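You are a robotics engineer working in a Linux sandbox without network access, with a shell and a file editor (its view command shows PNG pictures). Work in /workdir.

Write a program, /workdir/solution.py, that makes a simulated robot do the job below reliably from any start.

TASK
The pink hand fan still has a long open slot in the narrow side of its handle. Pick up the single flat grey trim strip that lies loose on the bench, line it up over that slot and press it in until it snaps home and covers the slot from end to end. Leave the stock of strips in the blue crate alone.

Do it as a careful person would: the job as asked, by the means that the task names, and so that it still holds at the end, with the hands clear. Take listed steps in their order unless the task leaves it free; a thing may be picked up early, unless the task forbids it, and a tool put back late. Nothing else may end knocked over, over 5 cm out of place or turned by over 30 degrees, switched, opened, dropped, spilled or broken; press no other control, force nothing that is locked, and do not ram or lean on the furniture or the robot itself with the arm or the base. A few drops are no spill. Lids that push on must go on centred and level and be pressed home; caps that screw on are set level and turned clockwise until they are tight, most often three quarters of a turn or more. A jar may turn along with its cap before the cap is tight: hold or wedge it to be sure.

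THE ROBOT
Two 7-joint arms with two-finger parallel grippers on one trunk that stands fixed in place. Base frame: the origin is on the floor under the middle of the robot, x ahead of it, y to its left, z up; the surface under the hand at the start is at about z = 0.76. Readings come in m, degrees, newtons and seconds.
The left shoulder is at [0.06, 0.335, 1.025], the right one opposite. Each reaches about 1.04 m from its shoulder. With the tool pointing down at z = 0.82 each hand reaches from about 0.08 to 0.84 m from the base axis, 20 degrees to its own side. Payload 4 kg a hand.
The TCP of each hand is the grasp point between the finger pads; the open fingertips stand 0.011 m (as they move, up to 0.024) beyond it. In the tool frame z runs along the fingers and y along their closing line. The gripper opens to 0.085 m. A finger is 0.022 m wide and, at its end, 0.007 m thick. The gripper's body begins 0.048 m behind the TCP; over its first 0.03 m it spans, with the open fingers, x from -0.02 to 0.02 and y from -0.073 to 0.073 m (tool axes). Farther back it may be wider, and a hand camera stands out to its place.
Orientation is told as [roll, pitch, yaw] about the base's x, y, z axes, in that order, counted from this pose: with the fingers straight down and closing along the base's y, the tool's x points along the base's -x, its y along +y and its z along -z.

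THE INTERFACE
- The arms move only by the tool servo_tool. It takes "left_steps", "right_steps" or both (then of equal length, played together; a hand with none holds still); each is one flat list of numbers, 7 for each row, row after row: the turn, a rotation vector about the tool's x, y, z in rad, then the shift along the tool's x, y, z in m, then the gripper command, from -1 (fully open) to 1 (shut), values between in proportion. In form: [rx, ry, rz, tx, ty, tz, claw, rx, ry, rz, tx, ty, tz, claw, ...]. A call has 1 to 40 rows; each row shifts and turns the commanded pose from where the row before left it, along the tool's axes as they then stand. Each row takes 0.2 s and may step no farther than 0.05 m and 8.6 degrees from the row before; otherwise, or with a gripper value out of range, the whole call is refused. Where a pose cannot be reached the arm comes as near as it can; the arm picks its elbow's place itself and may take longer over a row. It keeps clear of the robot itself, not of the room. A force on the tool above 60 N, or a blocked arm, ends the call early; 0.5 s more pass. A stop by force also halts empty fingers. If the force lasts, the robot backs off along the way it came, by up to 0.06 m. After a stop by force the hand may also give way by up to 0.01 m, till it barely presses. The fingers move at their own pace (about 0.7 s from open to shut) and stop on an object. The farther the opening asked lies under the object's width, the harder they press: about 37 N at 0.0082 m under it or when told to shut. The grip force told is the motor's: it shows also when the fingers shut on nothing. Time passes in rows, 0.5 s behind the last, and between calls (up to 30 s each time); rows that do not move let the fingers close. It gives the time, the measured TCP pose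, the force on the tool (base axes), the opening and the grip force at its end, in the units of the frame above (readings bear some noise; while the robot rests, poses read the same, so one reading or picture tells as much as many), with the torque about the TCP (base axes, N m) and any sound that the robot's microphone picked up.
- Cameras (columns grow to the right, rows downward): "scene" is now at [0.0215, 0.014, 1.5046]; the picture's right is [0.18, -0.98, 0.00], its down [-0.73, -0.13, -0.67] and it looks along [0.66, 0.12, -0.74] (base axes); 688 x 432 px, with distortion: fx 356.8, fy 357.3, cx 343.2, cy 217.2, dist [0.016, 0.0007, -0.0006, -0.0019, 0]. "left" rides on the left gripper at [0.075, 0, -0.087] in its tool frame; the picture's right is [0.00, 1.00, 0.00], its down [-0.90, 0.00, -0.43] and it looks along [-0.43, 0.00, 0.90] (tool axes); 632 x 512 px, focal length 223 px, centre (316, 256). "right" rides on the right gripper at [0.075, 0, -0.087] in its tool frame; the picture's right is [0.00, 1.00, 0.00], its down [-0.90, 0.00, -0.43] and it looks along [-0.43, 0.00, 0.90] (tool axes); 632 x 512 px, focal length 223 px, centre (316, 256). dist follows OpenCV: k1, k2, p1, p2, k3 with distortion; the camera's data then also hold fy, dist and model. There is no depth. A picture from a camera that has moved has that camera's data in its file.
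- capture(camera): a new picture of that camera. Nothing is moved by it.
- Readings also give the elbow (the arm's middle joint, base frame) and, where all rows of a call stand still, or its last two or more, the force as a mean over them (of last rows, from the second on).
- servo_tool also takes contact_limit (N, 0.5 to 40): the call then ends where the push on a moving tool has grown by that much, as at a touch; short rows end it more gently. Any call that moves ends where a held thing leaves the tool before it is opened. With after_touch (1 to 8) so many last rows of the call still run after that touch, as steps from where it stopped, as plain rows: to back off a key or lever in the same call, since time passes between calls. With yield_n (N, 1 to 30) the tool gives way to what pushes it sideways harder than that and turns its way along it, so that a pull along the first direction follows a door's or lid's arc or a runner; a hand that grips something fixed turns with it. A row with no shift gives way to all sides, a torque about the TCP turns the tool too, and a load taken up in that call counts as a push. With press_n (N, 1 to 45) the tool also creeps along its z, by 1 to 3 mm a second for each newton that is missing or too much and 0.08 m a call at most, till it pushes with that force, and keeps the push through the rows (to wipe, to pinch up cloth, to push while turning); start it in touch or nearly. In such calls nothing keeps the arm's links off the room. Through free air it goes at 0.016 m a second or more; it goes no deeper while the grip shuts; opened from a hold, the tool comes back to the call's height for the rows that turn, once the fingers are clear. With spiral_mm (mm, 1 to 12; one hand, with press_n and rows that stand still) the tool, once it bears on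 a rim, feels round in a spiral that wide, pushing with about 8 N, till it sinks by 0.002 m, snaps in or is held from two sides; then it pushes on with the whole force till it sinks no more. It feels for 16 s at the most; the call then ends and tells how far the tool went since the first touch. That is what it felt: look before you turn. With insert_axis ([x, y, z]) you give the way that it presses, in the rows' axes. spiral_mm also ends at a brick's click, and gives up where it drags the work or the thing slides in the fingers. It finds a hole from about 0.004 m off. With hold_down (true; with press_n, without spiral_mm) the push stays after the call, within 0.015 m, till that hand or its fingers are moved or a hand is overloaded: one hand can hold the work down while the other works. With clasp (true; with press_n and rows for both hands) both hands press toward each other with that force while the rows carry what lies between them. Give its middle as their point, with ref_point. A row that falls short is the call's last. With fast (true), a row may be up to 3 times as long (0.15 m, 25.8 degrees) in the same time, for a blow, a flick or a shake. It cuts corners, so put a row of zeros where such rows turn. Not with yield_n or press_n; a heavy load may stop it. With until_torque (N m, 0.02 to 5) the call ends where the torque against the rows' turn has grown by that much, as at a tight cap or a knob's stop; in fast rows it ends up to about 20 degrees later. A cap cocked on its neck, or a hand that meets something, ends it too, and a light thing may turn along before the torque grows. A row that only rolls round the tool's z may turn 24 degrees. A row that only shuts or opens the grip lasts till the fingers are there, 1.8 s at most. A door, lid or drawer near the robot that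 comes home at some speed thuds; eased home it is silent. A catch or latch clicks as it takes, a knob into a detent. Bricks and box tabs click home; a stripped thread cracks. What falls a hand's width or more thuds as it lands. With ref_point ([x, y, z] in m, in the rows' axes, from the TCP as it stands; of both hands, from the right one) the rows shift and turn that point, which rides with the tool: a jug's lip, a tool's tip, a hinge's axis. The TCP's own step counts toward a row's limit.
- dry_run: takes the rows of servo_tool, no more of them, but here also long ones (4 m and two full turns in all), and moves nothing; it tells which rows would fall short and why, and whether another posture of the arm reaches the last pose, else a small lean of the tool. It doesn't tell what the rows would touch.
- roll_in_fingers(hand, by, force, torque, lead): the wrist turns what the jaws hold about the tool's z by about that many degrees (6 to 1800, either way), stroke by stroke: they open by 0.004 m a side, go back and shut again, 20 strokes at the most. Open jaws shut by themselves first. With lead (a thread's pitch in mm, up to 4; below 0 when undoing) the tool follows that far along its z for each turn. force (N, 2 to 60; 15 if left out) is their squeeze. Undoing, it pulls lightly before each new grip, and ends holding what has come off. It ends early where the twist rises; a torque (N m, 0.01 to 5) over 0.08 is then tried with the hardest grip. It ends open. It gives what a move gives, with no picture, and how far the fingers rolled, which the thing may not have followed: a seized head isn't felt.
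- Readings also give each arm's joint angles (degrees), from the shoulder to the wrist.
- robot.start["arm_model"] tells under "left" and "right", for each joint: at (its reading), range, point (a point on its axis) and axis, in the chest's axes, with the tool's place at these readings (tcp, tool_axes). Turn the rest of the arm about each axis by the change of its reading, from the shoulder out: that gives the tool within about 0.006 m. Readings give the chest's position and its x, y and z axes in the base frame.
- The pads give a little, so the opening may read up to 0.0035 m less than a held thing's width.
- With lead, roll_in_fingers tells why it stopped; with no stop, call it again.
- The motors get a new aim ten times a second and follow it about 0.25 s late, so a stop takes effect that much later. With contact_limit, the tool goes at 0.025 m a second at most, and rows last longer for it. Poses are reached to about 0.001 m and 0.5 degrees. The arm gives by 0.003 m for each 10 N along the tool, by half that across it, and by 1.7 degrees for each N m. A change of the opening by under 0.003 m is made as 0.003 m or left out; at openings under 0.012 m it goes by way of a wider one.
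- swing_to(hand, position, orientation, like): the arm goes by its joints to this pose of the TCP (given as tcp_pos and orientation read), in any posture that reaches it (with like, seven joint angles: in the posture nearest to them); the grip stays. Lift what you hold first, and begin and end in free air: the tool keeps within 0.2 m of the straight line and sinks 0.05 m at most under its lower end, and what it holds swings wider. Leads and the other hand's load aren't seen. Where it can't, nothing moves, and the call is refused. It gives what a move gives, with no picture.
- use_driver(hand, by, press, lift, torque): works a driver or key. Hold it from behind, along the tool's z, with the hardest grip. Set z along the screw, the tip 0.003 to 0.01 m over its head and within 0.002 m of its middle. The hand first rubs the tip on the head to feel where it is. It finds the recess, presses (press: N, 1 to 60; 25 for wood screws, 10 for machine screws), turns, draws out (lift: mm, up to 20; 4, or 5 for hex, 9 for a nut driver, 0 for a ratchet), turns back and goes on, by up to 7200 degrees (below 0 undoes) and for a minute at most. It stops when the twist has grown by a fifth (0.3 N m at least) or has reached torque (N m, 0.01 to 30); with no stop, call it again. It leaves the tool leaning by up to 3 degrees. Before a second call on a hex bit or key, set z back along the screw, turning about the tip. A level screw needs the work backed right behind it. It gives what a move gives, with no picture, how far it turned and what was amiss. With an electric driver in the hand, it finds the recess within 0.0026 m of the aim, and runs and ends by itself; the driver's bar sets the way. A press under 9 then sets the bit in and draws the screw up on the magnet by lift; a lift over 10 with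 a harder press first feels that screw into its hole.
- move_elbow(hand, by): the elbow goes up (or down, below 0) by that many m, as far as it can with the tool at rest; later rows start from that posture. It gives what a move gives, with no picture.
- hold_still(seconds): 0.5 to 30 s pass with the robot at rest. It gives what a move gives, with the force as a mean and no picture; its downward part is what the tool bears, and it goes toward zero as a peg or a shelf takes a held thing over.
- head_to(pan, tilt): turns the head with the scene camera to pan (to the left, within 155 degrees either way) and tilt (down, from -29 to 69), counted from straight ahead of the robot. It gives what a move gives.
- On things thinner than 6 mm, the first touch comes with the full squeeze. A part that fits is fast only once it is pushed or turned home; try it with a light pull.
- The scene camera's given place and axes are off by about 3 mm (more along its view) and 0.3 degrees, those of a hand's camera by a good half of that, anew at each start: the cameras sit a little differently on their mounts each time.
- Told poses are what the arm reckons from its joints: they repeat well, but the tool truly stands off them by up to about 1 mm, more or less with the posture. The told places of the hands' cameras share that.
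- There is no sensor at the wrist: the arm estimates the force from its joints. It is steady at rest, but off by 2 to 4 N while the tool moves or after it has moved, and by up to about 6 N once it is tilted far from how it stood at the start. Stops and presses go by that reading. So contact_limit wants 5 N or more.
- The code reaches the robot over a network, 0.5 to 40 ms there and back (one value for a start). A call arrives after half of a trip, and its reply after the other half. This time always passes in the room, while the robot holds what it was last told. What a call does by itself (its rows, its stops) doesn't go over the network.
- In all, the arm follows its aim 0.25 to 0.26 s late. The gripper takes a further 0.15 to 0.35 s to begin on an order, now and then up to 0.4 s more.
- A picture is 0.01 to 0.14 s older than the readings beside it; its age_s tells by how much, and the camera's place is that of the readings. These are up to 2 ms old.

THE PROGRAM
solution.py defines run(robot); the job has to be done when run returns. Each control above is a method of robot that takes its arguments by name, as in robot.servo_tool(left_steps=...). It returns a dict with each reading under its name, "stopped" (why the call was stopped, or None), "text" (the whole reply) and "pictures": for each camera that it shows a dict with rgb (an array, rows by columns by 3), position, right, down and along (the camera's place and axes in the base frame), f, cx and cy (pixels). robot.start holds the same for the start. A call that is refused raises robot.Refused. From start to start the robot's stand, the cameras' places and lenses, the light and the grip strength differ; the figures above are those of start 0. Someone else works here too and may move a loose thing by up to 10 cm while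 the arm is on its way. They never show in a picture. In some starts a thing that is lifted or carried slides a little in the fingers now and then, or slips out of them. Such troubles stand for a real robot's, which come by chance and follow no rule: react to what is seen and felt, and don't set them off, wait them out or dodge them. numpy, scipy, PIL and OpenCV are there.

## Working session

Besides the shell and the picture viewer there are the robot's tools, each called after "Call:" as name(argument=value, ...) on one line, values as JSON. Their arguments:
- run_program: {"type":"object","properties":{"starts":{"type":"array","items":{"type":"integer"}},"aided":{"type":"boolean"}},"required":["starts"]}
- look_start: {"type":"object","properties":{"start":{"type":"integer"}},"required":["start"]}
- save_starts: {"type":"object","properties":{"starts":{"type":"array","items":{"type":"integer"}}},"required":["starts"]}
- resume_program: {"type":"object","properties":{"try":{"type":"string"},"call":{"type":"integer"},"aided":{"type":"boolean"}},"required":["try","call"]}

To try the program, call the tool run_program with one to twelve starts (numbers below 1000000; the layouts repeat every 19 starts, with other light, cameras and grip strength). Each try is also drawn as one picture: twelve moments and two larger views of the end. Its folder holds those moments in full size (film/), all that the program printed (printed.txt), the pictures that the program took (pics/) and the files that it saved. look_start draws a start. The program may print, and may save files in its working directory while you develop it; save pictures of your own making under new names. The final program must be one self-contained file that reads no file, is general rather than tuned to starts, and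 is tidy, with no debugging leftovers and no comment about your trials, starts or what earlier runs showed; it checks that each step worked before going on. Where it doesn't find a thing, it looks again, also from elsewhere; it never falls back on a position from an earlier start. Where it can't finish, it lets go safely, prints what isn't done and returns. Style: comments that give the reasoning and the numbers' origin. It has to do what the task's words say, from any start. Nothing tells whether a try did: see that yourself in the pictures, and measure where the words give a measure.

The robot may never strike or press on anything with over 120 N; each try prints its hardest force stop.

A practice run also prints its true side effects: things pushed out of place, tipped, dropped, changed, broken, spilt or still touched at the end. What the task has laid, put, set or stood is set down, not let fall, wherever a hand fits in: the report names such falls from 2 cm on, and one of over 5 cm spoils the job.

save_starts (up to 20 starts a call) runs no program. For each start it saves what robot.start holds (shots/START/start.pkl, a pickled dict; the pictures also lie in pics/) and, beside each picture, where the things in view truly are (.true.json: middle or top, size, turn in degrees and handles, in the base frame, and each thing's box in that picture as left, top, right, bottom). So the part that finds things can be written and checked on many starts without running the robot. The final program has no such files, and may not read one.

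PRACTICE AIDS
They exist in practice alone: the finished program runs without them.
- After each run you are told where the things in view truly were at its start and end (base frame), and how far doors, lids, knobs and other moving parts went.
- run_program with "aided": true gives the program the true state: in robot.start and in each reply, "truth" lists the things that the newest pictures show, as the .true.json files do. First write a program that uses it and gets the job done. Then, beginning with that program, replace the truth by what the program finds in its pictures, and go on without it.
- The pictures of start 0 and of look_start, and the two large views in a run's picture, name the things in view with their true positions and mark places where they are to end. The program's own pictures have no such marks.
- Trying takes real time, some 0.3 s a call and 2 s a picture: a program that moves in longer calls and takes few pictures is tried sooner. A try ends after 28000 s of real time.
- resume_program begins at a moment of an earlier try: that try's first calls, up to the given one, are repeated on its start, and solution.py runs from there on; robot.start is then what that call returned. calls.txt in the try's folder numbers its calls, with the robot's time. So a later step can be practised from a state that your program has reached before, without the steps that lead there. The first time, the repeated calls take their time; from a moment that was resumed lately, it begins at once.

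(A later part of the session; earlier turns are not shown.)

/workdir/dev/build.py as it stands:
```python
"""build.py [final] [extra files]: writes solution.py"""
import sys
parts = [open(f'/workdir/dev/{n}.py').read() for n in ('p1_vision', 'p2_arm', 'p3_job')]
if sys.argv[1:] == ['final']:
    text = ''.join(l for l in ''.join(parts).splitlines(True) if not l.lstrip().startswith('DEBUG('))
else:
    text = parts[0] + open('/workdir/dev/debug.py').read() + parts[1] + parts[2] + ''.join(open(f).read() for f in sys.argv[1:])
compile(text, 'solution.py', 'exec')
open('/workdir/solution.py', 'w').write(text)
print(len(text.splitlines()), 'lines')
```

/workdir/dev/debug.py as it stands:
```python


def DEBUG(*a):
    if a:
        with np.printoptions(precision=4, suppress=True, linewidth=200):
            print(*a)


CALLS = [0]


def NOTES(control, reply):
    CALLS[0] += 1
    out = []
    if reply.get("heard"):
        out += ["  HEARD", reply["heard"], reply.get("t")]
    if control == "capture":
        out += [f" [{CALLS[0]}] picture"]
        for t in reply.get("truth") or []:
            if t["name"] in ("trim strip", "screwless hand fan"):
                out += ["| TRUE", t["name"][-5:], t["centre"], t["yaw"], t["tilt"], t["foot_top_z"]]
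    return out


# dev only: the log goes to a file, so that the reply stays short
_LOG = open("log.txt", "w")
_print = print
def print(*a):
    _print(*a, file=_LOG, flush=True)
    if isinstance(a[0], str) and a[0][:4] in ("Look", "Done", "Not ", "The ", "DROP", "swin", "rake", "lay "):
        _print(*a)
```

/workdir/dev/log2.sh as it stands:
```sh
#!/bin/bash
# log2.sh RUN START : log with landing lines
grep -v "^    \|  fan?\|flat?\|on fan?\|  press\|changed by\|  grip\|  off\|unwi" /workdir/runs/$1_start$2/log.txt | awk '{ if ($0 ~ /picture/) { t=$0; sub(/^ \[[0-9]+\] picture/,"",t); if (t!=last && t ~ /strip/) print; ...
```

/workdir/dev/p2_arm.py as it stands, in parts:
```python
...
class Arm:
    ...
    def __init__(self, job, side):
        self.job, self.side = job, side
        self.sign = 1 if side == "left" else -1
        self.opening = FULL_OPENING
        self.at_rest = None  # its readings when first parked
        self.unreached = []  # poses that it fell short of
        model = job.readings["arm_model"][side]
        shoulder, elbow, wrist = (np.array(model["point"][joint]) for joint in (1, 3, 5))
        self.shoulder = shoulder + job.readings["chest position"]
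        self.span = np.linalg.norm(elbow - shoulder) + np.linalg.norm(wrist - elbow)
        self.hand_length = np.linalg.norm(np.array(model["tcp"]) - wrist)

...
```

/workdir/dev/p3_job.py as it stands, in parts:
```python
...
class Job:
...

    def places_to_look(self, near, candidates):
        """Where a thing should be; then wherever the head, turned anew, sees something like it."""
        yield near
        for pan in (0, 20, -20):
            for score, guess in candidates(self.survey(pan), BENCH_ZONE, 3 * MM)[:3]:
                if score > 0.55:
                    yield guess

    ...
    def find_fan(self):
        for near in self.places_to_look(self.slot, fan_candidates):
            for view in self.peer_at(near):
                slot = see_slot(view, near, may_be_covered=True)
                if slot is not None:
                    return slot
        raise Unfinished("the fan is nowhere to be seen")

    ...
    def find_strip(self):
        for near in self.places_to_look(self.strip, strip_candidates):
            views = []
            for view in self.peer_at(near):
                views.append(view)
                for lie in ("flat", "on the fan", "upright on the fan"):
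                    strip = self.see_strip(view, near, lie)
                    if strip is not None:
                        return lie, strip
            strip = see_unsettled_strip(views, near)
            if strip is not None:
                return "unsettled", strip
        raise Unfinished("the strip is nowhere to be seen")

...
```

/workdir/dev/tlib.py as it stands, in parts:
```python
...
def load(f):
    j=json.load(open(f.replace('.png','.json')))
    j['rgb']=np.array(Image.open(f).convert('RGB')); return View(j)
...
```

Call:
run_program(starts=[0,1,2,5,10,12], aided=true)

```text
start 0: the program ran to its end; ended at 167 s after 105 calls; force stops 0; side effects: none; picture: runs/032_start0/film.png
truly, at the start (base frame, m): screwless hand fan middle [0.813, -0.079, 0.783], turned -18.0 degrees; trim strip middle [0.72, 0.05, 0.761], turned -90.0 degrees; charging cable middle [0.814, -0.17, 0.763]; red work block middle [0.85, -0.3, 0.775], turned -88.0 degrees
truly, at the end (base frame, m): screwless hand fan middle [0.813, -0.078, 0.783], turned -18.0 degrees
truly, parts that move: fan head turns from 0 (shut) to 80 (open) degrees: 0 at the start, 0 to 0.3 on the way, 0.3 at the end; fan button slides from 0 (shut) to 1 (open) mm: -0 at the start, -0 to -0 on the way, -0 at the end; driver bit turns from 0 (shut) to 360 (open) degrees: -0 at the start, -0 to -0 on the way, -0 at the end
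DROP [-13.7  -0.6   4.    0.7   1.8]
Looking again: dropped on purpose
DROP [ 6.9 -0.1  4.8 -0.4 -1.8]
Looking again: dropped on purpose
Looking again: the strip lies askew on the slot
Done: the strip has snapped home and covers the slot.

start 1: the program ran to its end; ended at 144 s after 90 calls; force stops 0; side effects: none; picture: runs/032_start1/film.png
truly, at the start (base frame, m): screwless hand fan middle [0.713, -0.079, 0.783], turned -18.0 degrees; charging cable middle [0.714, -0.17, 0.763]; trim strip middle [0.62, 0.05, 0.761], turned -90.0 degrees; red work block middle [0.75, -0.3, 0.775], turned -88.0 degrees; small screwdriver middle [0.791, -0.375, 0.764], turned -78.0 degrees; fan head middle [0.797, -0.106, 0.788], turned to 0.0 degrees (shut 0.0, open 80.0); driver bit middle [0.653, -0.511, 0.777], turned to -0.0 degrees (shut 0.0, open 360.0); charging plug middle [0.81, -0.171, 0.765], turned -91.0 degrees
truly, at the end (base frame, m): screwless hand fan middle [0.713, -0.08, 0.783], turned -18.0 degrees; driver bit middle [0.653, -0.511, 0.777], turned to -0.0 degrees (shut 0.0, open 360.0); small screw middle [0.658, -0.357, 0.761], turned 30.0 degrees
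truly, parts that move: fan head turns from 0 (shut) to 80 (open) degrees: 0 at the start, 0 to 0.5 on the way, 0.4 at the end; driver bit turns from 0 (shut) to 360 (open) degrees: -0 at the start, -0 to -0 on the way, -0 at the end; fan button slides from 0 (shut) to 1 (open) mm: -0 at the start, -0 to -0 on the way, -0 at the end
DROP [11.1 -0.3  5.4  0.3  1.8]
Looking again: dropped on purpose
Looking again: the fingers missed the strip
Looking again: the fingers missed the strip
Done: the strip has snapped home and covers the slot.

start 2: the program ran to its end; ended at 121 s after 75 calls; force stops 0; side effects: none; picture: runs/032_start2/film.png
truly, at the start (base frame, m): screwless hand fan middle [0.763, -0.079, 0.783], turned -18.0 degrees; charging cable middle [0.764, -0.17, 0.763]; trim strip middle [0.67, 0.05, 0.761], turned -90.0 degrees; red work block middle [0.8, -0.3, 0.775], turned -88.0 degrees; fan head middle [0.847, -0.106, 0.788], turned to 0.0 degrees (shut 0.0, open 80.0); charging plug middle [0.86, -0.171, 0.765], turned -91.0 degrees; driver bit middle [0.703, -0.511, 0.777], turned to -0.0 degrees (shut 0.0, open 360.0)
truly, at the end (base frame, m): screwless hand fan middle [0.763, -0.079, 0.783], turned -18.0 degrees; driver bit middle [0.703, -0.511, 0.777], turned to -0.0 degrees (shut 0.0, open 360.0); small screw middle [0.708, -0.357, 0.761], turned 30.0 degrees
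truly, parts that move: fan head turns from 0 (shut) to 80 (open) degrees: 0 at the start, 0 to 0.5 on the way, 0.5 at the end; driver bit turns from 0 (shut) to 360 (open) degrees: -0 at the start, -0 to -0 on the way, -0 at the end; fan button slides from 0 (shut) to 1 (open) mm: -0 at the start, -0 to -0 on the way, -0 at the end
DROP [-11.1   0.4   3.5   0.3   0.9]
Looking again: dropped on purpose
Looking again: stopped in row 3 (left hand): the held thing left the tool; the commanded pose is now the measured one
Done: the strip has snapped home and covers the slot.

start 5: the program ran to its end; ended at 100 s after 57 calls; force stops 0; side effects: none; picture: runs/032_start5/film.png
truly, at the start (base frame, m): screwless hand fan middle [0.763, -0.079, 0.783], turned -18.0 degrees; trim strip middle [0.67, 0.05, 0.761], turned -90.0 degrees; charging cable middle [0.764, -0.17, 0.763]; red work block middle [0.8, -0.3, 0.775], turned -88.0 degrees; driver bit middle [0.703, -0.511, 0.777], turned to -0.0 degrees (shut 0.0, open 360.0); small screwdriver middle [0.841, -0.375, 0.764], turned -78.0 degrees
truly, at the end (base frame, m): screwless hand fan middle [0.763, -0.079, 0.783], turned -18.0 degrees; driver bit middle [0.703, -0.511, 0.777], turned to -0.0 degrees (shut 0.0, open 360.0); small screw middle [0.708, -0.357, 0.761], turned 30.0 degrees
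truly, parts that move: driver bit turns from 0 (shut) to 360 (open) degrees: -0 at the start, -0 to -0 on the way, -0 at the end; fan head turns from 0 (shut) to 80 (open) degrees: 0 at the start, 0 to 0 on the way, 0 at the end; fan button slides from 0 (shut) to 1 (open) mm: -0 at the start, -0 to -0 on the way, -0 at the end
DROP [-6.8 -0.3  5.8 -0.8  1.1]
Looking again: dropped on purpose
Done: the strip has snapped home and covers the slot.

start 10: the program ran to its end; ended at 118 s after 72 calls; force stops 0; side effects: none; picture: runs/032_start10/film.png
truly, at the start (base frame, m): screwless hand fan middle [0.713, -0.079, 0.783], turned -18.0 degrees; trim strip middle [0.62, 0.05, 0.761], turned -90.0 degrees
truly, at the end (base frame, m): screwless hand fan middle [0.713, -0.076, 0.783], turned -19.0 degrees; driver bit middle [0.653, -0.511, 0.777], turned to -0.0 degrees (shut 0.0, open 360.0)
truly, parts that move: driver bit turns from 0 (shut) to 360 (open) degrees: -0 at the start, -0 to -0 on the way, -0 at the end; fan head turns from 0 (shut) to 80 (open) degrees: 0 at the start, 0 to 0 on the way, 0 at the end; fan button slides from 0 (shut) to 1 (open) mm: -0 at the start, -0 to -0 on the way, -0 at the end
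DROP [-12.3   0.1   5.6  -0.4  -1.2]
Looking again: dropped on purpose
Looking again: the fingers missed the strip
Done: the strip has snapped home and covers the slot.

start 12: the program ran to its end; ended at 143 s after 87 calls; force stops 0; side effects: none; picture: runs/032_start12/film.png
truly, at the start (base frame, m): screwless hand fan middle [0.813, -0.079, 0.783], turned -18.0 degrees; trim strip middle [0.72, 0.05, 0.761], turned -90.0 degrees; charging cable middle [0.814, -0.17, 0.763]
truly, at the end (base frame, m): screwless hand fan middle [0.813, -0.079, 0.783], turned -18.0 degrees
truly, parts that move: fan head turns from 0 (shut) to 80 (open) degrees: 0 at the start, 0 to 0 on the way, 0 at the end; fan button slides from 0 (shut) to 1 (open) mm: -0 at the start, -0 to -0 on the way, -0 at the end; driver bit turns from 0 (shut) to 360 (open) degrees: -0 at the start, -0 to -0 on the way, -0 at the end
DROP [7.9 0.5 3.1 0.6 0.9]
Looking again: dropped on purpose
Looking again: the strip lies askew on the slot
Looking again: the fingers missed the strip
Done: the strip has snapped home and covers the slot.
```

```bash
cd /workdir && for s in 2 0 12; do dev/log2.sh 032 $s | sed -n '5,$p' | grep -v landed; echo; done
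```

```text
DROP [-11.1   0.4   3.5   0.3   0.9]
Looking again: dropped on purpose
 [27] picture | TRUE d fan [0.763, -0.079, 0.783] -18.0 3 [0.76, 0.806] | TRUE strip [0.742, -0.07, 0.803] -17.0 3 [0.799, 0.807]
found on the fan [ 0.7434 -0.0696  0.8029] [-16.9166   3.2536  -0.178 ] slot [ 0.7534 -0.0741  0.801 ] [-18.1097   3.2135  -0.1065]
hold left [-0. 32.  0.]
  pinched 0.014 16.8 bench 0.7599060926848983
  stopped: stopped in row 3 (left hand): the held thing left the tool; the commanded pose is now the measured o [ 0.7131 -0.0609  0.8092]
Looking again: stopped in row 3 (left hand): the held thing left the tool; the commanded pose is now the measured one
 [43] picture | TRUE d fan [0.763, -0.079, 0.783] -18.0 3 [0.76, 0.806] | TRUE strip [0.741, -0.074, 0.803] -18.0 3 [0.799, 0.807]
found on the fan [ 0.7424 -0.0726  0.8034] [-18.3051   3.2937  -0.0775] slot [ 0.7538 -0.0744  0.801 ] [-17.8109   3.2126  -0.1236]
hold left [-0. 32.  0.]
  pinched 0.0144 17.4 bench 0.7599060926848983
 [62] picture | TRUE d fan [0.763, -0.079, 0.783] -18.0 3 [0.76, 0.806] | TRUE strip [0.752, -0.075, 0.802] -18.0 3 [0.799, 0.806]
  covers (array([0.04, 0.29, 1.76]), array([ 0.15,  0.08, -0.01]))
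  HEARD snap 111.5
 [74] picture | TRUE d fan [0.763, -0.079, 0.783] -18.0 3 [0.76, 0.806] | TRUE strip [0.752, -0.076, 0.801] -18.0 3 [0.798, 0.805]
  covers (array([-0.24,  0.1 ,  0.96]), array([-0.  , -0.01, -0.03]))
Done: the strip has snapped home and covers the slot.

DROP [-13.7  -0.6   4.    0.7   1.8]
Looking again: dropped on purpose
 [27] picture | TRUE d fan [0.813, -0.079, 0.783] -18.0 3 [0.76, 0.806] | TRUE strip [0.791, -0.069, 0.803] -17.0 3 [0.799, 0.807]
found on the fan [ 0.7905 -0.0678  0.7993] [-17.1699   3.2705  -0.1637] slot [ 0.8023 -0.0741  0.7977] [-17.8583   3.2307  -0.1211]
hold left [-0. 32.  0.]
  pinched 0.0144 18.8 bench 0.7598177337856805
DROP [ 6.9 -0.1  4.8 -0.4 -1.8]
Looking again: dropped on purpose
 [45] picture | TRUE d fan [0.813, -0.078, 0.783] -18.0 3 [0.76, 0.806] | TRUE strip [0.809, -0.077, 0.803] -18.0 5 [0.798, 0.808]
found on the fan [ 0.8095 -0.0757  0.7991] [-17.9162   3.1157  -0.1051] slot [ 0.8025 -0.0736  0.7973] [-18.0981   3.198   -0.1055]
hold left [-0. 38.  0.]
  pinched 0.0144 21.3 bench 0.7598177337856805
 [64] picture | TRUE d fan [0.813, -0.077, 0.783] -18.0 3 [0.76, 0.806] | TRUE strip [0.801, -0.077, 0.804] -10.0 3 [0.8, 0.807]
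  covers (array([-0.29, -3.46,  2.13]), array([ 8.17, -0.08, -0.05]))
Looking again: the strip lies askew on the slot
found on the fan [ 0.8013 -0.076   0.7982] [-9.9941  2.937  -0.5909] slot [ 0.8025 -0.0727  0.7969] [-18.1956   3.177   -0.1021]
hold left [-0. 32. -0.]
  pinched 0.0144 19.6 bench 0.7598177337856805
 [82] picture | TRUE d fan [0.813, -0.077, 0.783] -18.0 3 [0.76, 0.806] | TRUE strip [0.698, -0.039, 0.826] -18.0 3 [0.822, 0.83]
 [84] picture | TRUE d fan [0.813, -0.077, 0.783] -18.0 3 [0.76, 0.806] | TRUE strip [0.803, -0.073, 0.813] -18.0 3 [0.81, 0.816]
 [87] picture | TRUE d fan [0.813, -0.077, 0.783] -18.0 3 [0.76, 0.806] | TRUE strip [0.803, -0.074, 0.807] -18.0 3 [0.804, 0.81]
 [91] picture | TRUE d fan [0.813, -0.077, 0.783] -18.0 3 [0.76, 0.806] | TRUE strip [0.802, -0.074, 0.802] -19.0 3 [0.799, 0.806]
  covers (array([-0.33, -0.12,  1.54]), array([-0.08,  0.01,  0.01]))
  HEARD snap 157.5
 [104] picture | TRUE d fan [0.813, -0.078, 0.783] -18.0 3 [0.76, 0.806] | TRUE strip [0.802, -0.074, 0.801] -19.0 3 [0.798, 0.805]
  covers (array([-0.21, -0.03,  0.98]), array([-0.28,  0.19, -0.02]))
Done: the strip has snapped home and covers the slot.

DROP [7.9 0.5 3.1 0.6 0.9]
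Looking again: dropped on purpose
 [27] picture | TRUE d fan [0.813, -0.079, 0.783] -18.0 3 [0.76, 0.806] | TRUE strip [0.811, -0.076, 0.804] -18.0 3 [0.801, 0.808]
found on the fan [ 0.8134 -0.0741  0.7998] [-17.6428   3.1288  -0.1061] slot [ 0.805  -0.0724  0.7978] [-18.0203   3.2149  -0.1102]
hold left [-0. 38. -0.]
  pinched 0.0144 21.7 bench 0.7597118888483347
 [46] picture | TRUE d fan [0.813, -0.079, 0.783] -18.0 3 [0.76, 0.806] | TRUE strip [0.804, -0.073, 0.804] -19.0 4 [0.8, 0.808]
  covers (array([0.52, 2.08, 1.92]), array([-0.42, -0.01,  0.02]))
Looking again: the strip lies askew on the slot
found on the fan [ 0.8065 -0.0706  0.7989] [-18.4671   3.148   -0.0962] slot [ 0.8052 -0.0724  0.7973] [-18.0409   3.2046  -0.1099]
hold left [-0. 32. -0.]
  pinched 0.009 0.1 bench 0.7597118888483347
Looking again: the fingers missed the strip
 [64] picture | TRUE d fan [0.813, -0.079, 0.783] -18.0 3 [0.76, 0.806] | TRUE strip [0.802, -0.075, 0.802] -18.0 3 [0.799, 0.806]
found on the fan [ 0.8051 -0.0725  0.799 ] [-18.1285   3.1251  -0.099 ] slot [ 0.805  -0.0728  0.7977] [-18.02     3.2233  -0.1115]
hold left [-0. 32. -0.]
  covers (array([-0.19,  0.12,  1.57]), array([-0.06, -0.07, -0.01]))
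  HEARD snap 133.1
 [86] picture | TRUE d fan [0.813, -0.079, 0.783] -18.0 3 [0.76, 0.806] | TRUE strip [0.802, -0.075, 0.801] -18.0 3 [0.798, 0.805]
  covers (array([-0.21, -0.13,  0.82]), array([-0.38,  0.05, -0.  ]))
Done: the strip has snapped home and covers the slot.
```

```bash
cd /workdir && python3 dev/build.py && sed -n 108,118p runs/029_start10/calls.txt
```

```text
1064 lines
108 172.0 s servo_tool
109 173.1 s servo_tool
110 173.8 s servo_tool
111 175.3 s servo_tool
112 176.6 s servo_tool
113 177.3 s servo_tool
114 182.0 s servo_tool
115 185.7 s servo_tool
116 185.7 s capture
117 187.8 s servo_tool
118 187.8 s capture
```

Call:
resume_program(try="029_start5", call=106, aided=true)

```text
start 5: the program ran to its end; ended at 290 s after 43 calls; force stops 0; side effects: none; picture: runs/033_start5/film.png
truly, at the start (base frame, m): screwless hand fan middle [0.763, -0.079, 0.783], turned -18.0 degrees; trim strip middle [0.67, 0.05, 0.761], turned -90.0 degrees; charging cable middle [0.764, -0.17, 0.763]; red work block middle [0.8, -0.3, 0.775], turned -88.0 degrees; driver bit middle [0.703, -0.511, 0.777], turned to -0.0 degrees (shut 0.0, open 360.0); small screwdriver middle [0.841, -0.375, 0.764], turned -78.0 degrees
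truly, at the end (base frame, m): screwless hand fan middle [0.762, -0.076, 0.783], turned -13.0 degrees; driver bit middle [0.703, -0.511, 0.777], turned to -0.0 degrees (shut 0.0, open 360.0)
truly, parts that move: driver bit turns from 0 (shut) to 360 (open) degrees: -0 at the start, -0 to -0 on the way, -0 at the end; fan head turns from 0 (shut) to 80 (open) degrees: 0 at the start, 0 to 0.2 on the way, 0.2 at the end
Not done: the strip is not pressed into the slot, because the strip is nowhere to be seen
```

```bash
cd /workdir && head -60 runs/033_start5/log.txt | cut -c1-170
```

```text
 [4] picture | TRUE d fan [0.762, -0.076, 0.783] -13.0 3 [0.76, 0.806]
 [6] picture | TRUE d fan [0.762, -0.076, 0.783] -13.0 3 [0.76, 0.806] | TRUE strip [0.733, -0.067, 0.806] -23.0 80 [0.798, 0.813]
  fan? 0.86 [ 0.751  -0.072   0.8024] -14.999999999999998
    fit 120 red 0.49 [ 1.26 -0.25 -7.43 -3.01 -0.03  0.    1.16]
    fit 152 grey 0.98 [ 2.07 -0.85 -2.24  1.63 -0.03 -0.    0.17]
 [8] picture | TRUE d fan [0.762, -0.076, 0.783] -13.0 3 [0.76, 0.806] | TRUE strip [0.733, -0.067, 0.806] -23.0 80 [0.798, 0.813]
  flat? 0.35 [0.2675 0.0285 0.762 ] 172.0
  flat? 0.32 [0.4025 0.207  0.762 ] 112.0
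  flat? 0.28 [0.3365 0.1455 0.762 ] 160.0
 [10] picture | TRUE d fan [0.762, -0.076, 0.783] -13.0 3 [0.76, 0.806] | TRUE strip [0.733, -0.067, 0.806] -23.0 80 [0.798, 0.813]
  flat? 0.36 [0.2675 0.033  0.762 ] 172.0
  flat? 0.32 [0.4025 0.213  0.762 ] 112.0
  flat? 0.27 [0.335  0.1485 0.762 ] 160.0
 [12] picture | TRUE d fan [0.762, -0.076, 0.783] -13.0 3 [0.76, 0.806] | TRUE strip [0.733, -0.067, 0.806] -23.0 80 [0.798, 0.813]
  flat? 0.37 [0.266 0.033 0.762] 172.0
  flat? 0.31 [0.4025 0.21   0.762 ] 112.0
  flat? 0.28 [ 0.176  -0.0375  0.762 ] 88.0
  unsettled? 0.41 (array([0.407 , 0.032 , 0.7743]), np.float64(89.99999999999999))
 [16] picture | TRUE d fan [0.762, -0.076, 0.783] -13.0 3 [0.76, 0.806]
 [18] picture | TRUE d fan [0.762, -0.076, 0.783] -13.0 3 [0.76, 0.806]
  flat? 0.42 [0.3755 0.267  0.762 ] 91.99999999999999
    fit 132 grey 0.63 [ 2.24 -1.52 -5.72  1.87  0.02  0.   -0.73]
    cutout [15.  1.]
  flat? 0.41 [0.179 0.105 0.762] 160.0
    fit 132 grey 0.67 [ 12.26   5.34 -18.02   1.67  -0.15   0.01  -0.55]
    cutout [-24.   1.]
  flat? 0.31 [0.29  0.189 0.762] 172.0
 [20] picture | TRUE d fan [0.762, -0.076, 0.783] -13.0 3 [0.76, 0.806]
  flat? 0.42 [0.179 0.105 0.762] 160.0
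    fit 132 grey 0.65 [ 10.11   4.76 -14.56   2.17  -0.11   0.    -0.57]
    cutout [-17.   1.]
  flat? 0.41 [0.377 0.267 0.762] 91.99999999999999
    fit 132 grey 0.62 [ 4.3  -1.38 -9.69  2.32 -0.04 -0.01 -0.63]
    cutout [16.  0.]
  flat? 0.32 [0.2915 0.1905 0.762 ] 172.0
 [22] picture | TRUE d fan [0.762, -0.076, 0.783] -13.0 3 [0.76, 0.806]
  flat? 0.41 [0.179  0.1035 0.762 ] 160.0
    fit 132 grey 0.61 [ 7.5   1.26 -1.93  2.21  0.05 -0.   -0.78]
    cutout [21. -1.]
  flat? 0.39 [0.3755 0.267  0.762 ] 91.99999999999999
  flat? 0.31 [0.2915 0.189  0.762 ] 172.0
  unsettled? 0.39 (array([0.405 , 0.024 , 0.7743]), np.float64(89.99999999999999))
 [26] picture | TRUE d fan [0.762, -0.076, 0.783] -13.0 3 [0.76, 0.806]
 [28] picture | TRUE d fan [0.762, -0.076, 0.783] -13.0 3 [0.76, 0.806]
  flat? 0.4 [0.374 0.276 0.762] 91.99999999999999
    fit 132 grey 0.64 [ 2.3  -1.73 -6.75  1.27  0.   -0.   -0.65]
    cutout [14. -0.]
  flat? 0.39 [0.1685 0.117  0.762 ] 160.0
  flat? 0.31 [0.17   0.1995 0.762 ] 88.0
 [30] picture | TRUE d fan [0.762, -0.076, 0.783] -13.0 3 [0.76, 0.806]
  flat? 0.42 [0.3755 0.2745 0.762 ] 91.99999999999999
    fit 132 grey 0.62 [ 2.77 -1.66 -7.08  1.19 -0.    0.   -0.65]
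    cutout [16. -1.]
  flat? 0.4 [0.173  0.1155 0.762 ] 160.0
  flat? 0.31 [0.287  0.1965 0.762 ] 176.0
 [32] picture | TRUE d fan [0.762, -0.076, 0.783] -13.0 3 [0.76, 0.806]
  flat? 0.42 [0.374 0.273 0.762] 91.99999999999999
    fit 132 grey 0.63 [ 3.8  -1.57 -8.19  1.63 -0.02 -0.   -0.64]
    cutout [18.  0.]
  flat? 0.39 [0.17  0.114 0.762] 160.0
```

```bash
cd /workdir && python3 - <<'E'
p='dev/p3_job.py'; s=open(p).read()
s=s.replace('''    def places_to_look(self, near, candidates):
        """Where a thing should be; then wherever the head, turned anew, sees something like it."""
        yield near
''','''    def places_to_look(self, likely, candidates):
        """The likely places; then wherever the head, turned anew, sees something like the thing."""
        yield from likely
''')
s=s.replace("self.places_to_look(self.slot, fan_candidates)","self.places_to_look([self.slot], fan_candidates)")
s=s.replace("self.places_to_look(self.strip, strip_candidates)","self.places_to_look([self.strip, self.slot], strip_candidates)")
open(p,'w').write(s)
E
python3 dev/build.py
```

```text
1064 lines
```

Call:
resume_program(try="029_start5", call=106, aided=true)

```text
start 5: the program ran to its end; ended at 253 s after 45 calls; force stops 0; side effects: none; picture: runs/034_start5/film.png
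truly, at the start (base frame, m): screwless hand fan middle [0.763, -0.079, 0.783], turned -18.0 degrees; trim strip middle [0.67, 0.05, 0.761], turned -90.0 degrees; charging cable middle [0.764, -0.17, 0.763]; red work block middle [0.8, -0.3, 0.775], turned -88.0 degrees; driver bit middle [0.703, -0.511, 0.777], turned to -0.0 degrees (shut 0.0, open 360.0); small screwdriver middle [0.841, -0.375, 0.764], turned -78.0 degrees
truly, at the end (base frame, m): screwless hand fan middle [0.762, -0.076, 0.783], turned -13.0 degrees; trim strip middle [0.672, 0.01, 0.767], turned -62.0 degrees; fan head middle [0.848, -0.097, 0.788], turned to 0.2 degrees (shut 0.0, open 80.0); charging cable middle [0.764, -0.17, 0.763]; charging plug middle [0.86, -0.171, 0.765], turned -91.0 degrees; phone middle [0.943, -0.174, 0.765], turned -91.0 degrees; red work block middle [0.8, -0.3, 0.775], turned -88.0 degrees; small screw middle [0.708, -0.357, 0.761], turned 30.0 degrees; driver bit middle [0.703, -0.511, 0.777], turned to -0.0 degrees (shut 0.0, open 360.0); small screwdriver middle [0.841, -0.375, 0.764], turned -78.0 degrees
truly, parts that move: driver bit turns from 0 (shut) to 360 (open) degrees: -0 at the start, -0 to -0 on the way, -0 at the end; fan head turns from 0 (shut) to 80 (open) degrees: 0.2 at the start, 0.2 to 0.2 on the way, 0.2 at the end
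lay down False [0.57 0.09 0.77]
Looking again: the left arm fell short
lay down False [0.57 0.09 0.77]
Looking again: the left arm fell short
lay down False [0.53 0.09 0.77]
Looking again: the left arm fell short
lay down False [0.53 0.09 0.77]
Looking again: the left arm fell short
lay down False [0.57 0.17 0.77]
Looking again: the left arm fell short
lay down False [0.57 0.17 0.77]
Looking again: the left arm fell short
lay down False [0.53 0.17 0.77]
Looking again: the left arm fell short
lay down False [0.53 0.17 0.77]
Looking again: the left arm fell short
lay down False [0.59 0.25 0.77]
Looking again: the left arm fell short
lay down False [0.59 0.25 0.77]
Looking again: the left arm fell short
lay down False [0.55 0.25 0.77]
Looking again: the left arm fell short
lay down False [0.55 0.25 0.77]
Looking again: the left arm fell short
lay down False [0.53 0.31 0.77]
Looking again: the left arm fell short
lay down False [0.53 0.31 0.77]
Looking again: the left arm fell short
lay down False [0.57 0.33 0.77]
Looking again: the left arm fell short
lay down False [0.57 0.33 0.77]
Looking again: the left arm fell short
lay down False [0.53 0.39 0.77]
Looking again: the left arm fell short
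lay down False [0.53 0.39 0.77]
Looking again: the left arm fell short
lay down False [0.57 0.41 0.77]
Looking again: the left arm fell short
lay down False [0.57 0.41 0.77]
Looking again: the left arm fell short
Not done: the strip is not pressed into the slot, because there is no room to lay the strip down
```

Call:
resume_program(try="029_start10", call=114, aided=true)

```text
start 10: the program ran to its end; ended at 250 s after 45 calls; force stops 0; side effects: none; picture: runs/035_start10/film.png
truly, at the start (base frame, m): screwless hand fan middle [0.713, -0.079, 0.783], turned -18.0 degrees; trim strip middle [0.62, 0.05, 0.761], turned -90.0 degrees
truly, at the end (base frame, m): screwless hand fan middle [0.713, -0.078, 0.783], turned -18.0 degrees; trim strip middle [0.635, 0.023, 0.767], turned -65.0 degrees; fan head middle [0.796, -0.106, 0.788], turned to 0.2 degrees (shut 0.0, open 80.0); charging cable middle [0.714, -0.17, 0.763]; charging plug middle [0.81, -0.171, 0.765], turned -91.0 degrees; phone middle [0.893, -0.174, 0.765], turned -91.0 degrees; red work block middle [0.75, -0.3, 0.775], turned -88.0 degrees; driver bit middle [0.653, -0.511, 0.777], turned to -0.0 degrees (shut 0.0, open 360.0); small screwdriver middle [0.791, -0.375, 0.764], turned -78.0 degrees
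truly, parts that move: driver bit turns from 0 (shut) to 360 (open) degrees: -0 at the start, -0 to -0 on the way, -0 at the end; fan head turns from 0 (shut) to 80 (open) degrees: 0 at the start, 0 to 0.2 on the way, 0.2 at the end
lay down False [0.53 0.09 0.77]
Looking again: the left arm fell short
lay down False [0.53 0.09 0.77]
Looking again: the left arm fell short
lay down False [0.49 0.09 0.77]
Looking again: the left arm fell short
lay down False [0.49 0.09 0.77]
Looking again: the left arm fell short
lay down False [0.53 0.17 0.77]
Looking again: the left arm fell short
lay down False [0.53 0.17 0.77]
Looking again: the left arm fell short
lay down False [0.49 0.17 0.77]
Looking again: the left arm fell short
lay down False [0.49 0.17 0.77]
Looking again: the left arm fell short
lay down False [0.53 0.25 0.77]
Looking again: the left arm fell short
lay down False [0.53 0.25 0.77]
Looking again: the left arm fell short
lay down False [0.49 0.25 0.77]
Looking again: the left arm fell short
lay down False [0.49 0.25 0.77]
Looking again: the left arm fell short
lay down False [0.53 0.33 0.77]
Looking again: the left arm fell short
lay down False [0.53 0.33 0.77]
Looking again: the left arm fell short
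lay down False [0.49 0.33 0.77]
Looking again: the left arm fell short
lay down False [0.49 0.33 0.77]
Looking again: the left arm fell short
lay down False [0.55 0.41 0.77]
Looking again: the left arm fell short
lay down False [0.55 0.41 0.77]
Looking again: the left arm fell short
lay down False [0.51 0.41 0.77]
Looking again: the left arm fell short
lay down False [0.51 0.41 0.77]
Looking again: the left arm fell short
Not done: the strip is not pressed into the slot, because there is no room to lay the strip down
```

```bash
cd /workdir && dev/log2.sh 034 5 | head -20; cat runs/034_start5/calls.txt | sed -n '105,140p'; grep -n "fell short" -B2 runs/034_start5/log.txt | head -10
```

```text
 [6] picture | TRUE d fan [0.762, -0.076, 0.783] -13.0 3 [0.76, 0.806] | TRUE strip [0.733, -0.067, 0.806] -23.0 80 [0.798, 0.813]
  unsettled? 0.4 (array([0.407 , 0.032 , 0.7743]), np.float64(89.99999999999999))
found upright on the fan [ 0.7357 -0.0681  0.8077] [-22.3773   3.1156   0.3997] slot [ 0.7526 -0.0731  0.7996] [-13.3555   3.1398  -0.0935]
hold left [ 0. 32. -0.]
  faces 0.0024 32.0
lay down False [0.57 0.09 0.77]
Looking again: the left arm fell short
lay down False [0.57 0.09 0.77]
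Looking again: the left arm fell short
lay down False [0.53 0.09 0.77]
Looking again: the left arm fell short
lay down False [0.53 0.09 0.77]
Looking again: the left arm fell short
lay down False [0.57 0.17 0.77]
Looking again: the left arm fell short
lay down False [0.57 0.17 0.77]
Looking again: the left arm fell short
lay down False [0.53 0.17 0.77]
Looking again: the left arm fell short
lay down False [0.53 0.17 0.77]
105 177.0 s servo_tool
106 179.1 s servo_tool
107 183.6 s servo_tool
108 184.5 s servo_tool
109 185.5 s head_to
110 185.6 s capture
111 191.9 s servo_tool
112 191.9 s capture
113 196.4 s servo_tool
114 196.5 s capture
115 199.5 s servo_tool
116 199.6 s capture
117 202.2 s servo_tool
118 202.3 s capture
119 218.5 s servo_tool
120 218.5 s capture
121 221.1 s servo_tool
122 221.1 s capture
123 224.3 s servo_tool
124 225.6 s servo_tool
125 225.6 s capture
126 227.4 s servo_tool
127 228.8 s servo_tool
128 229.7 s servo_tool
129 232.3 s servo_tool
130 233.0 s servo_tool
131 233.9 s servo_tool
132 234.7 s servo_tool
133 235.4 s servo_tool
134 236.2 s servo_tool
135 236.9 s servo_tool
136 237.7 s servo_tool
137 238.4 s servo_tool
138 239.2 s servo_tool
139 239.9 s servo_tool
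140 240.7 s servo_tool
42-  faces 0.0024 32.0
43-lay down False [0.57 0.09 0.77]
44:Looking again: the left arm fell short
45-lay down False [0.57 0.09 0.77]
46:Looking again: the left arm fell short
47-lay down False [0.53 0.09 0.77]
48:Looking again: the left arm fell short
49-lay down False [0.53 0.09 0.77]
50:Looking again: the left arm fell short
51-lay down False [0.57 0.17 0.77]
```

View /workdir/runs/034_start5/film.png

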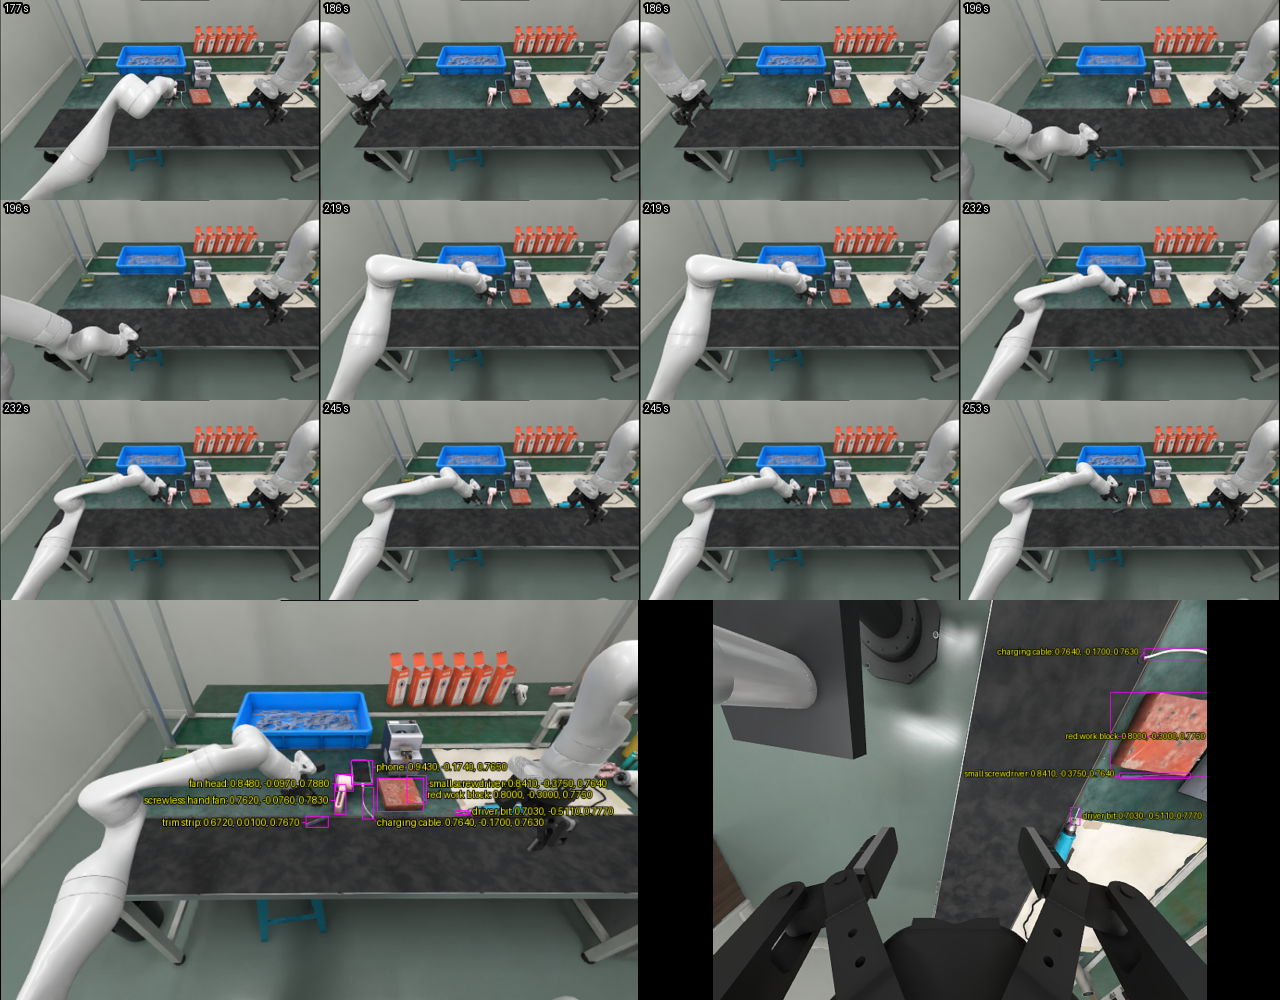

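```bash
cd /workdir && python3 - <<'E'
import pickle
s=pickle.load(open('shots/0/start.pkl','rb'))
for k in ('left','right'): print(k, s['arm_model'][k]['range'], s['arm_model'][k]['axis'])
p='dev/debug.py'; t=open(p).read()
t=t.replace('''    if control == "capture":''','''    if control in ("servo_tool", "swing_to", "move_elbow") and JOINTS:
        out += ["      J", CALLS[0], reply.get("left_tcp_pos"), reply.get("left_orientation"), reply.get("left_joint angles"), reply.get("left_elbow"), str(reply.get("text"))[:0]]
    if control == "capture":''').replace("CALLS = [0]","CALLS = [0]\nJOINTS = True")
open(p,'w').write(t)
E
python3 dev/build.py
```

```text
left [[-175.0, 175.0], [-126.0, 126.0], [-175.0, 175.0], [2.0, 145.0], [-175.0, 175.0], [-117.0, 117.0], [-175.0, 175.0]] [[0.0, 0.0, -1.0], [-0.0707, 0.9975, 0.0], [0.4757, 0.0337, 0.879], [0.4831, 0.8251, -0.2931], [0.8316, -0.5371, -0.1412], [0.5423, 0.8402, -0.0012], [0.0002, -0.0016, -1.0]]
right [[-175.0, 175.0], [-126.0, 126.0], [-175.0, 175.0], [2.0, 145.0], [-175.0, 175.0], [-117.0, 117.0], [-175.0, 175.0]] [[0.0, 0.0, 1.0], [0.2789, 0.9603, 0.0], [-0.5163, 0.1499, -0.8432], [-0.5022, 0.7445, 0.4399], [-0.7587, -0.6234, 0.1889], [-0.6348, 0.7726, -0.0002], [0.0004, 0.0005, 1.0]]
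1067 lines
```

Call:
resume_program(try="029_start5", call=106, aided=true)

```text
start 5: the program ran to its end; ended at 250 s after 45 calls; force stops 0; side effects: none; picture: runs/036_start5/film.png
truly, at the start (base frame, m): screwless hand fan middle [0.763, -0.079, 0.783], turned -18.0 degrees; trim strip middle [0.67, 0.05, 0.761], turned -90.0 degrees; charging cable middle [0.764, -0.17, 0.763]; red work block middle [0.8, -0.3, 0.775], turned -88.0 degrees; driver bit middle [0.703, -0.511, 0.777], turned to -0.0 degrees (shut 0.0, open 360.0); small screwdriver middle [0.841, -0.375, 0.764], turned -78.0 degrees
truly, at the end (base frame, m): screwless hand fan middle [0.762, -0.077, 0.783], turned -14.0 degrees; trim strip middle [0.677, 0.008, 0.767], turned -62.0 degrees; fan head middle [0.848, -0.097, 0.788], turned to 0.1 degrees (shut 0.0, open 80.0); charging cable middle [0.764, -0.17, 0.763]; charging plug middle [0.86, -0.171, 0.765], turned -91.0 degrees; phone middle [0.943, -0.174, 0.765], turned -91.0 degrees; red work block middle [0.8, -0.3, 0.775], turned -88.0 degrees; small screw middle [0.708, -0.357, 0.761], turned 30.0 degrees; driver bit middle [0.703, -0.511, 0.777], turned to -0.0 degrees (shut 0.0, open 360.0); small screwdriver middle [0.841, -0.375, 0.764], turned -78.0 degrees
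truly, parts that move: driver bit turns from 0 (shut) to 360 (open) degrees: -0 at the start, -0 to -0 on the way, -0 at the end; fan head turns from 0 (shut) to 80 (open) degrees: 0.2 at the start, 0.1 to 0.2 on the way, 0.1 at the end
lay down False [0.57 0.09 0.77]
Looking again: the left arm fell short
lay down False [0.57 0.09 0.77]
Looking again: the left arm fell short
lay down False [0.53 0.09 0.77]
Looking again: the left arm fell short
lay down False [0.53 0.09 0.77]
Looking again: the left arm fell short
lay down False [0.57 0.17 0.77]
Looking again: the left arm fell short
lay down False [0.57 0.17 0.77]
Looking again: the left arm fell short
lay down False [0.53 0.17 0.77]
Looking again: the left arm fell short
lay down False [0.53 0.17 0.77]
Looking again: the left arm fell short
lay down False [0.59 0.25 0.77]
Looking again: the left arm fell short
lay down False [0.59 0.25 0.77]
Looking again: the left arm fell short
lay down False [0.55 0.25 0.77]
Looking again: the left arm fell short
lay down False [0.55 0.25 0.77]
Looking again: the left arm fell short
lay down False [0.53 0.31 0.77]
Looking again: the left arm fell short
lay down False [0.53 0.31 0.77]
Looking again: the left arm fell short
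lay down False [0.57 0.33 0.77]
Looking again: the left arm fell short
lay down False [0.57 0.33 0.77]
Looking again: the left arm fell short
lay down False [0.53 0.39 0.77]
Looking again: the left arm fell short
lay down False [0.53 0.39 0.77]
Looking again: the left arm fell short
lay down False [0.57 0.41 0.77]
Looking again: the left arm fell short
lay down False [0.57 0.41 0.77]
Looking again: the left arm fell short
Not done: the strip is not pressed into the slot, because there is no room to lay the strip down
```

```bash
cd /workdir && grep "  J " runs/036_start5/log.txt | head -18 | cut -c1-170; grep "  J " runs/036_start5/log.txt | tail -3 | cut -c1-170
```

```text
      J 1 [0.397, 0.4084, 1.0506] [0.2, 0.3, 80.0] [-0.7, 5.9, 14.3, 99.6, -1.7, 75.1, 115.4] [0.1041, 0.3361, 1.443] 
      J 2 [0.3972, 0.4082, 1.0502] [0.4, 0.2, 80.1] [-0.5, 6.0, 14.2, 99.6, -1.5, 75.1, 115.0] [0.105, 0.3361, 1.4428] 
      J 5 [0.6981, -0.0413, 0.8853] [-0.1, 32.1, 149.1] [40.1, 47.5, 19.4, 75.6, -30.3, 28.9, 22.9] [0.302, 0.134, 1.308] 
      J 7 [0.3455, 0.1004, 0.8876] [0.2, 31.7, 139.6] [9.3, 13.3, -32.3, 144.9, -37.1, -10.1, 39.9] [0.1531, 0.3211, 1.435] 
      J 9 [0.3452, 0.1051, 0.8869] [0.1, 31.6, 139.3] [-4.0, 16.1, -47.4, 145.0, -52.4, -13.5, 56.6] [0.1711, 0.345, 1.4302] 
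      J 11 [0.3423, 0.1039, 0.8878] [0.1, 31.6, 139.3] [-6.6, 16.9, -51.6, 145.1, -57.4, -15.1, 60.9] [0.1761, 0.351, 1.4292] 
      J 13 [0.6974, -0.0409, 0.8855] [-0.2, 32.0, 149.2] [8.7, 54.9, -44.6, 74.0, -119.7, -38.9, 141.1] [0.3991, 0.285, 1.2701] 
      J 15 [0.7307, -0.067, 0.8968] [-0.4, 34.9, 157.3] [15.7, 56.7, -39.8, 65.5, -117.8, -41.9, 132.2] [0.3981, 0.2419, 1.259] 
      J 17 [0.7307, -0.0669, 0.8973] [-0.4, 35.0, 157.2] [15.7, 56.6, -39.7, 65.6, -117.7, -41.7, 132.1] [0.3978, 0.2421, 1.26] 
      J 18 [0.7291, -0.0658, 0.845] [-0.4, 35.0, 157.2] [16.6, 59.6, -36.1, 68.7, -113.0, -36.2, 126.0] [0.4081, 0.2331, 1.2409] 
      J 20 [0.7319, -0.067, 0.8294] [-0.6, 35.4, 157.6] [17.5, 60.8, -34.5, 68.7, -111.3, -34.7, 123.4] [0.4102, 0.226, 1.233] 
      J 21 [0.7319, -0.0669, 0.8302] [-0.6, 35.4, 157.7] [17.5, 60.7, -34.5, 68.7, -111.3, -34.8, 123.4] [0.4101, 0.226, 1.2339] 
      J 22 [0.7317, -0.0673, 0.8506] [-0.6, 35.3, 157.7] [16.9, 59.5, -36.4, 67.9, -113.0, -37.1, 125.8] [0.407, 0.2321, 1.242] 
      J 23 [0.6912, -0.0356, 0.8508] [-0.2, 33.8, 119.2] [-7.3, 86.1, -96.8, 71.8, -88.9, -64.0, 175.4] [0.4739, 0.3951, 1.06] 
      J 24 [0.691, -0.0359, 0.8511] [-0.2, 33.8, 119.1] [-7.3, 86.0, -96.7, 71.8, -89.0, -63.9, 175.4] [0.4739, 0.3951, 1.06] 
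      J 25 [0.6899, -0.0348, 0.851] [-0.2, 33.8, 119.1] [-7.2, 87.5, -99.3, 72.2, -86.7, -66.0, 175.3] [0.4752, 0.3948, 1.049] 
      J 26 [0.69, -0.0336, 0.8512] [-0.2, 33.8, 119.1] [-7.3, 87.5, -99.3, 72.3, -86.7, -66.0, 175.3] [0.475, 0.396, 1.0492] 
      J 27 [0.6901, -0.0323, 0.851] [-0.2, 33.8, 119.2] [-7.5, 87.5, -99.3, 72.4, -86.8, -66.0, 175.4] [0.4751, 0.3971, 1.0491] 
      J 43 [0.6767, 0.0081, 0.7922] [-1.0, 34.2, 117.9] [-14.1, 92.9, -96.4, 80.9, -82.3, -61.8, 174.7] [0.4651, 0.445, 1.01] 
      J 44 [0.6767, 0.0081, 0.7921] [-1.0, 34.2, 117.8] [-14.1, 92.9, -96.4, 80.9, -82.3, -61.8, 174.7] [0.4651, 0.445, 1.01] 
      J 45 [0.6768, 0.0089, 0.8724] [-0.9, 34.1, 118.2] [-12.9, 87.8, -103.7, 78.7, -86.0, -69.9, 175.3] [0.4669, 0.437, 1.0471] 
```

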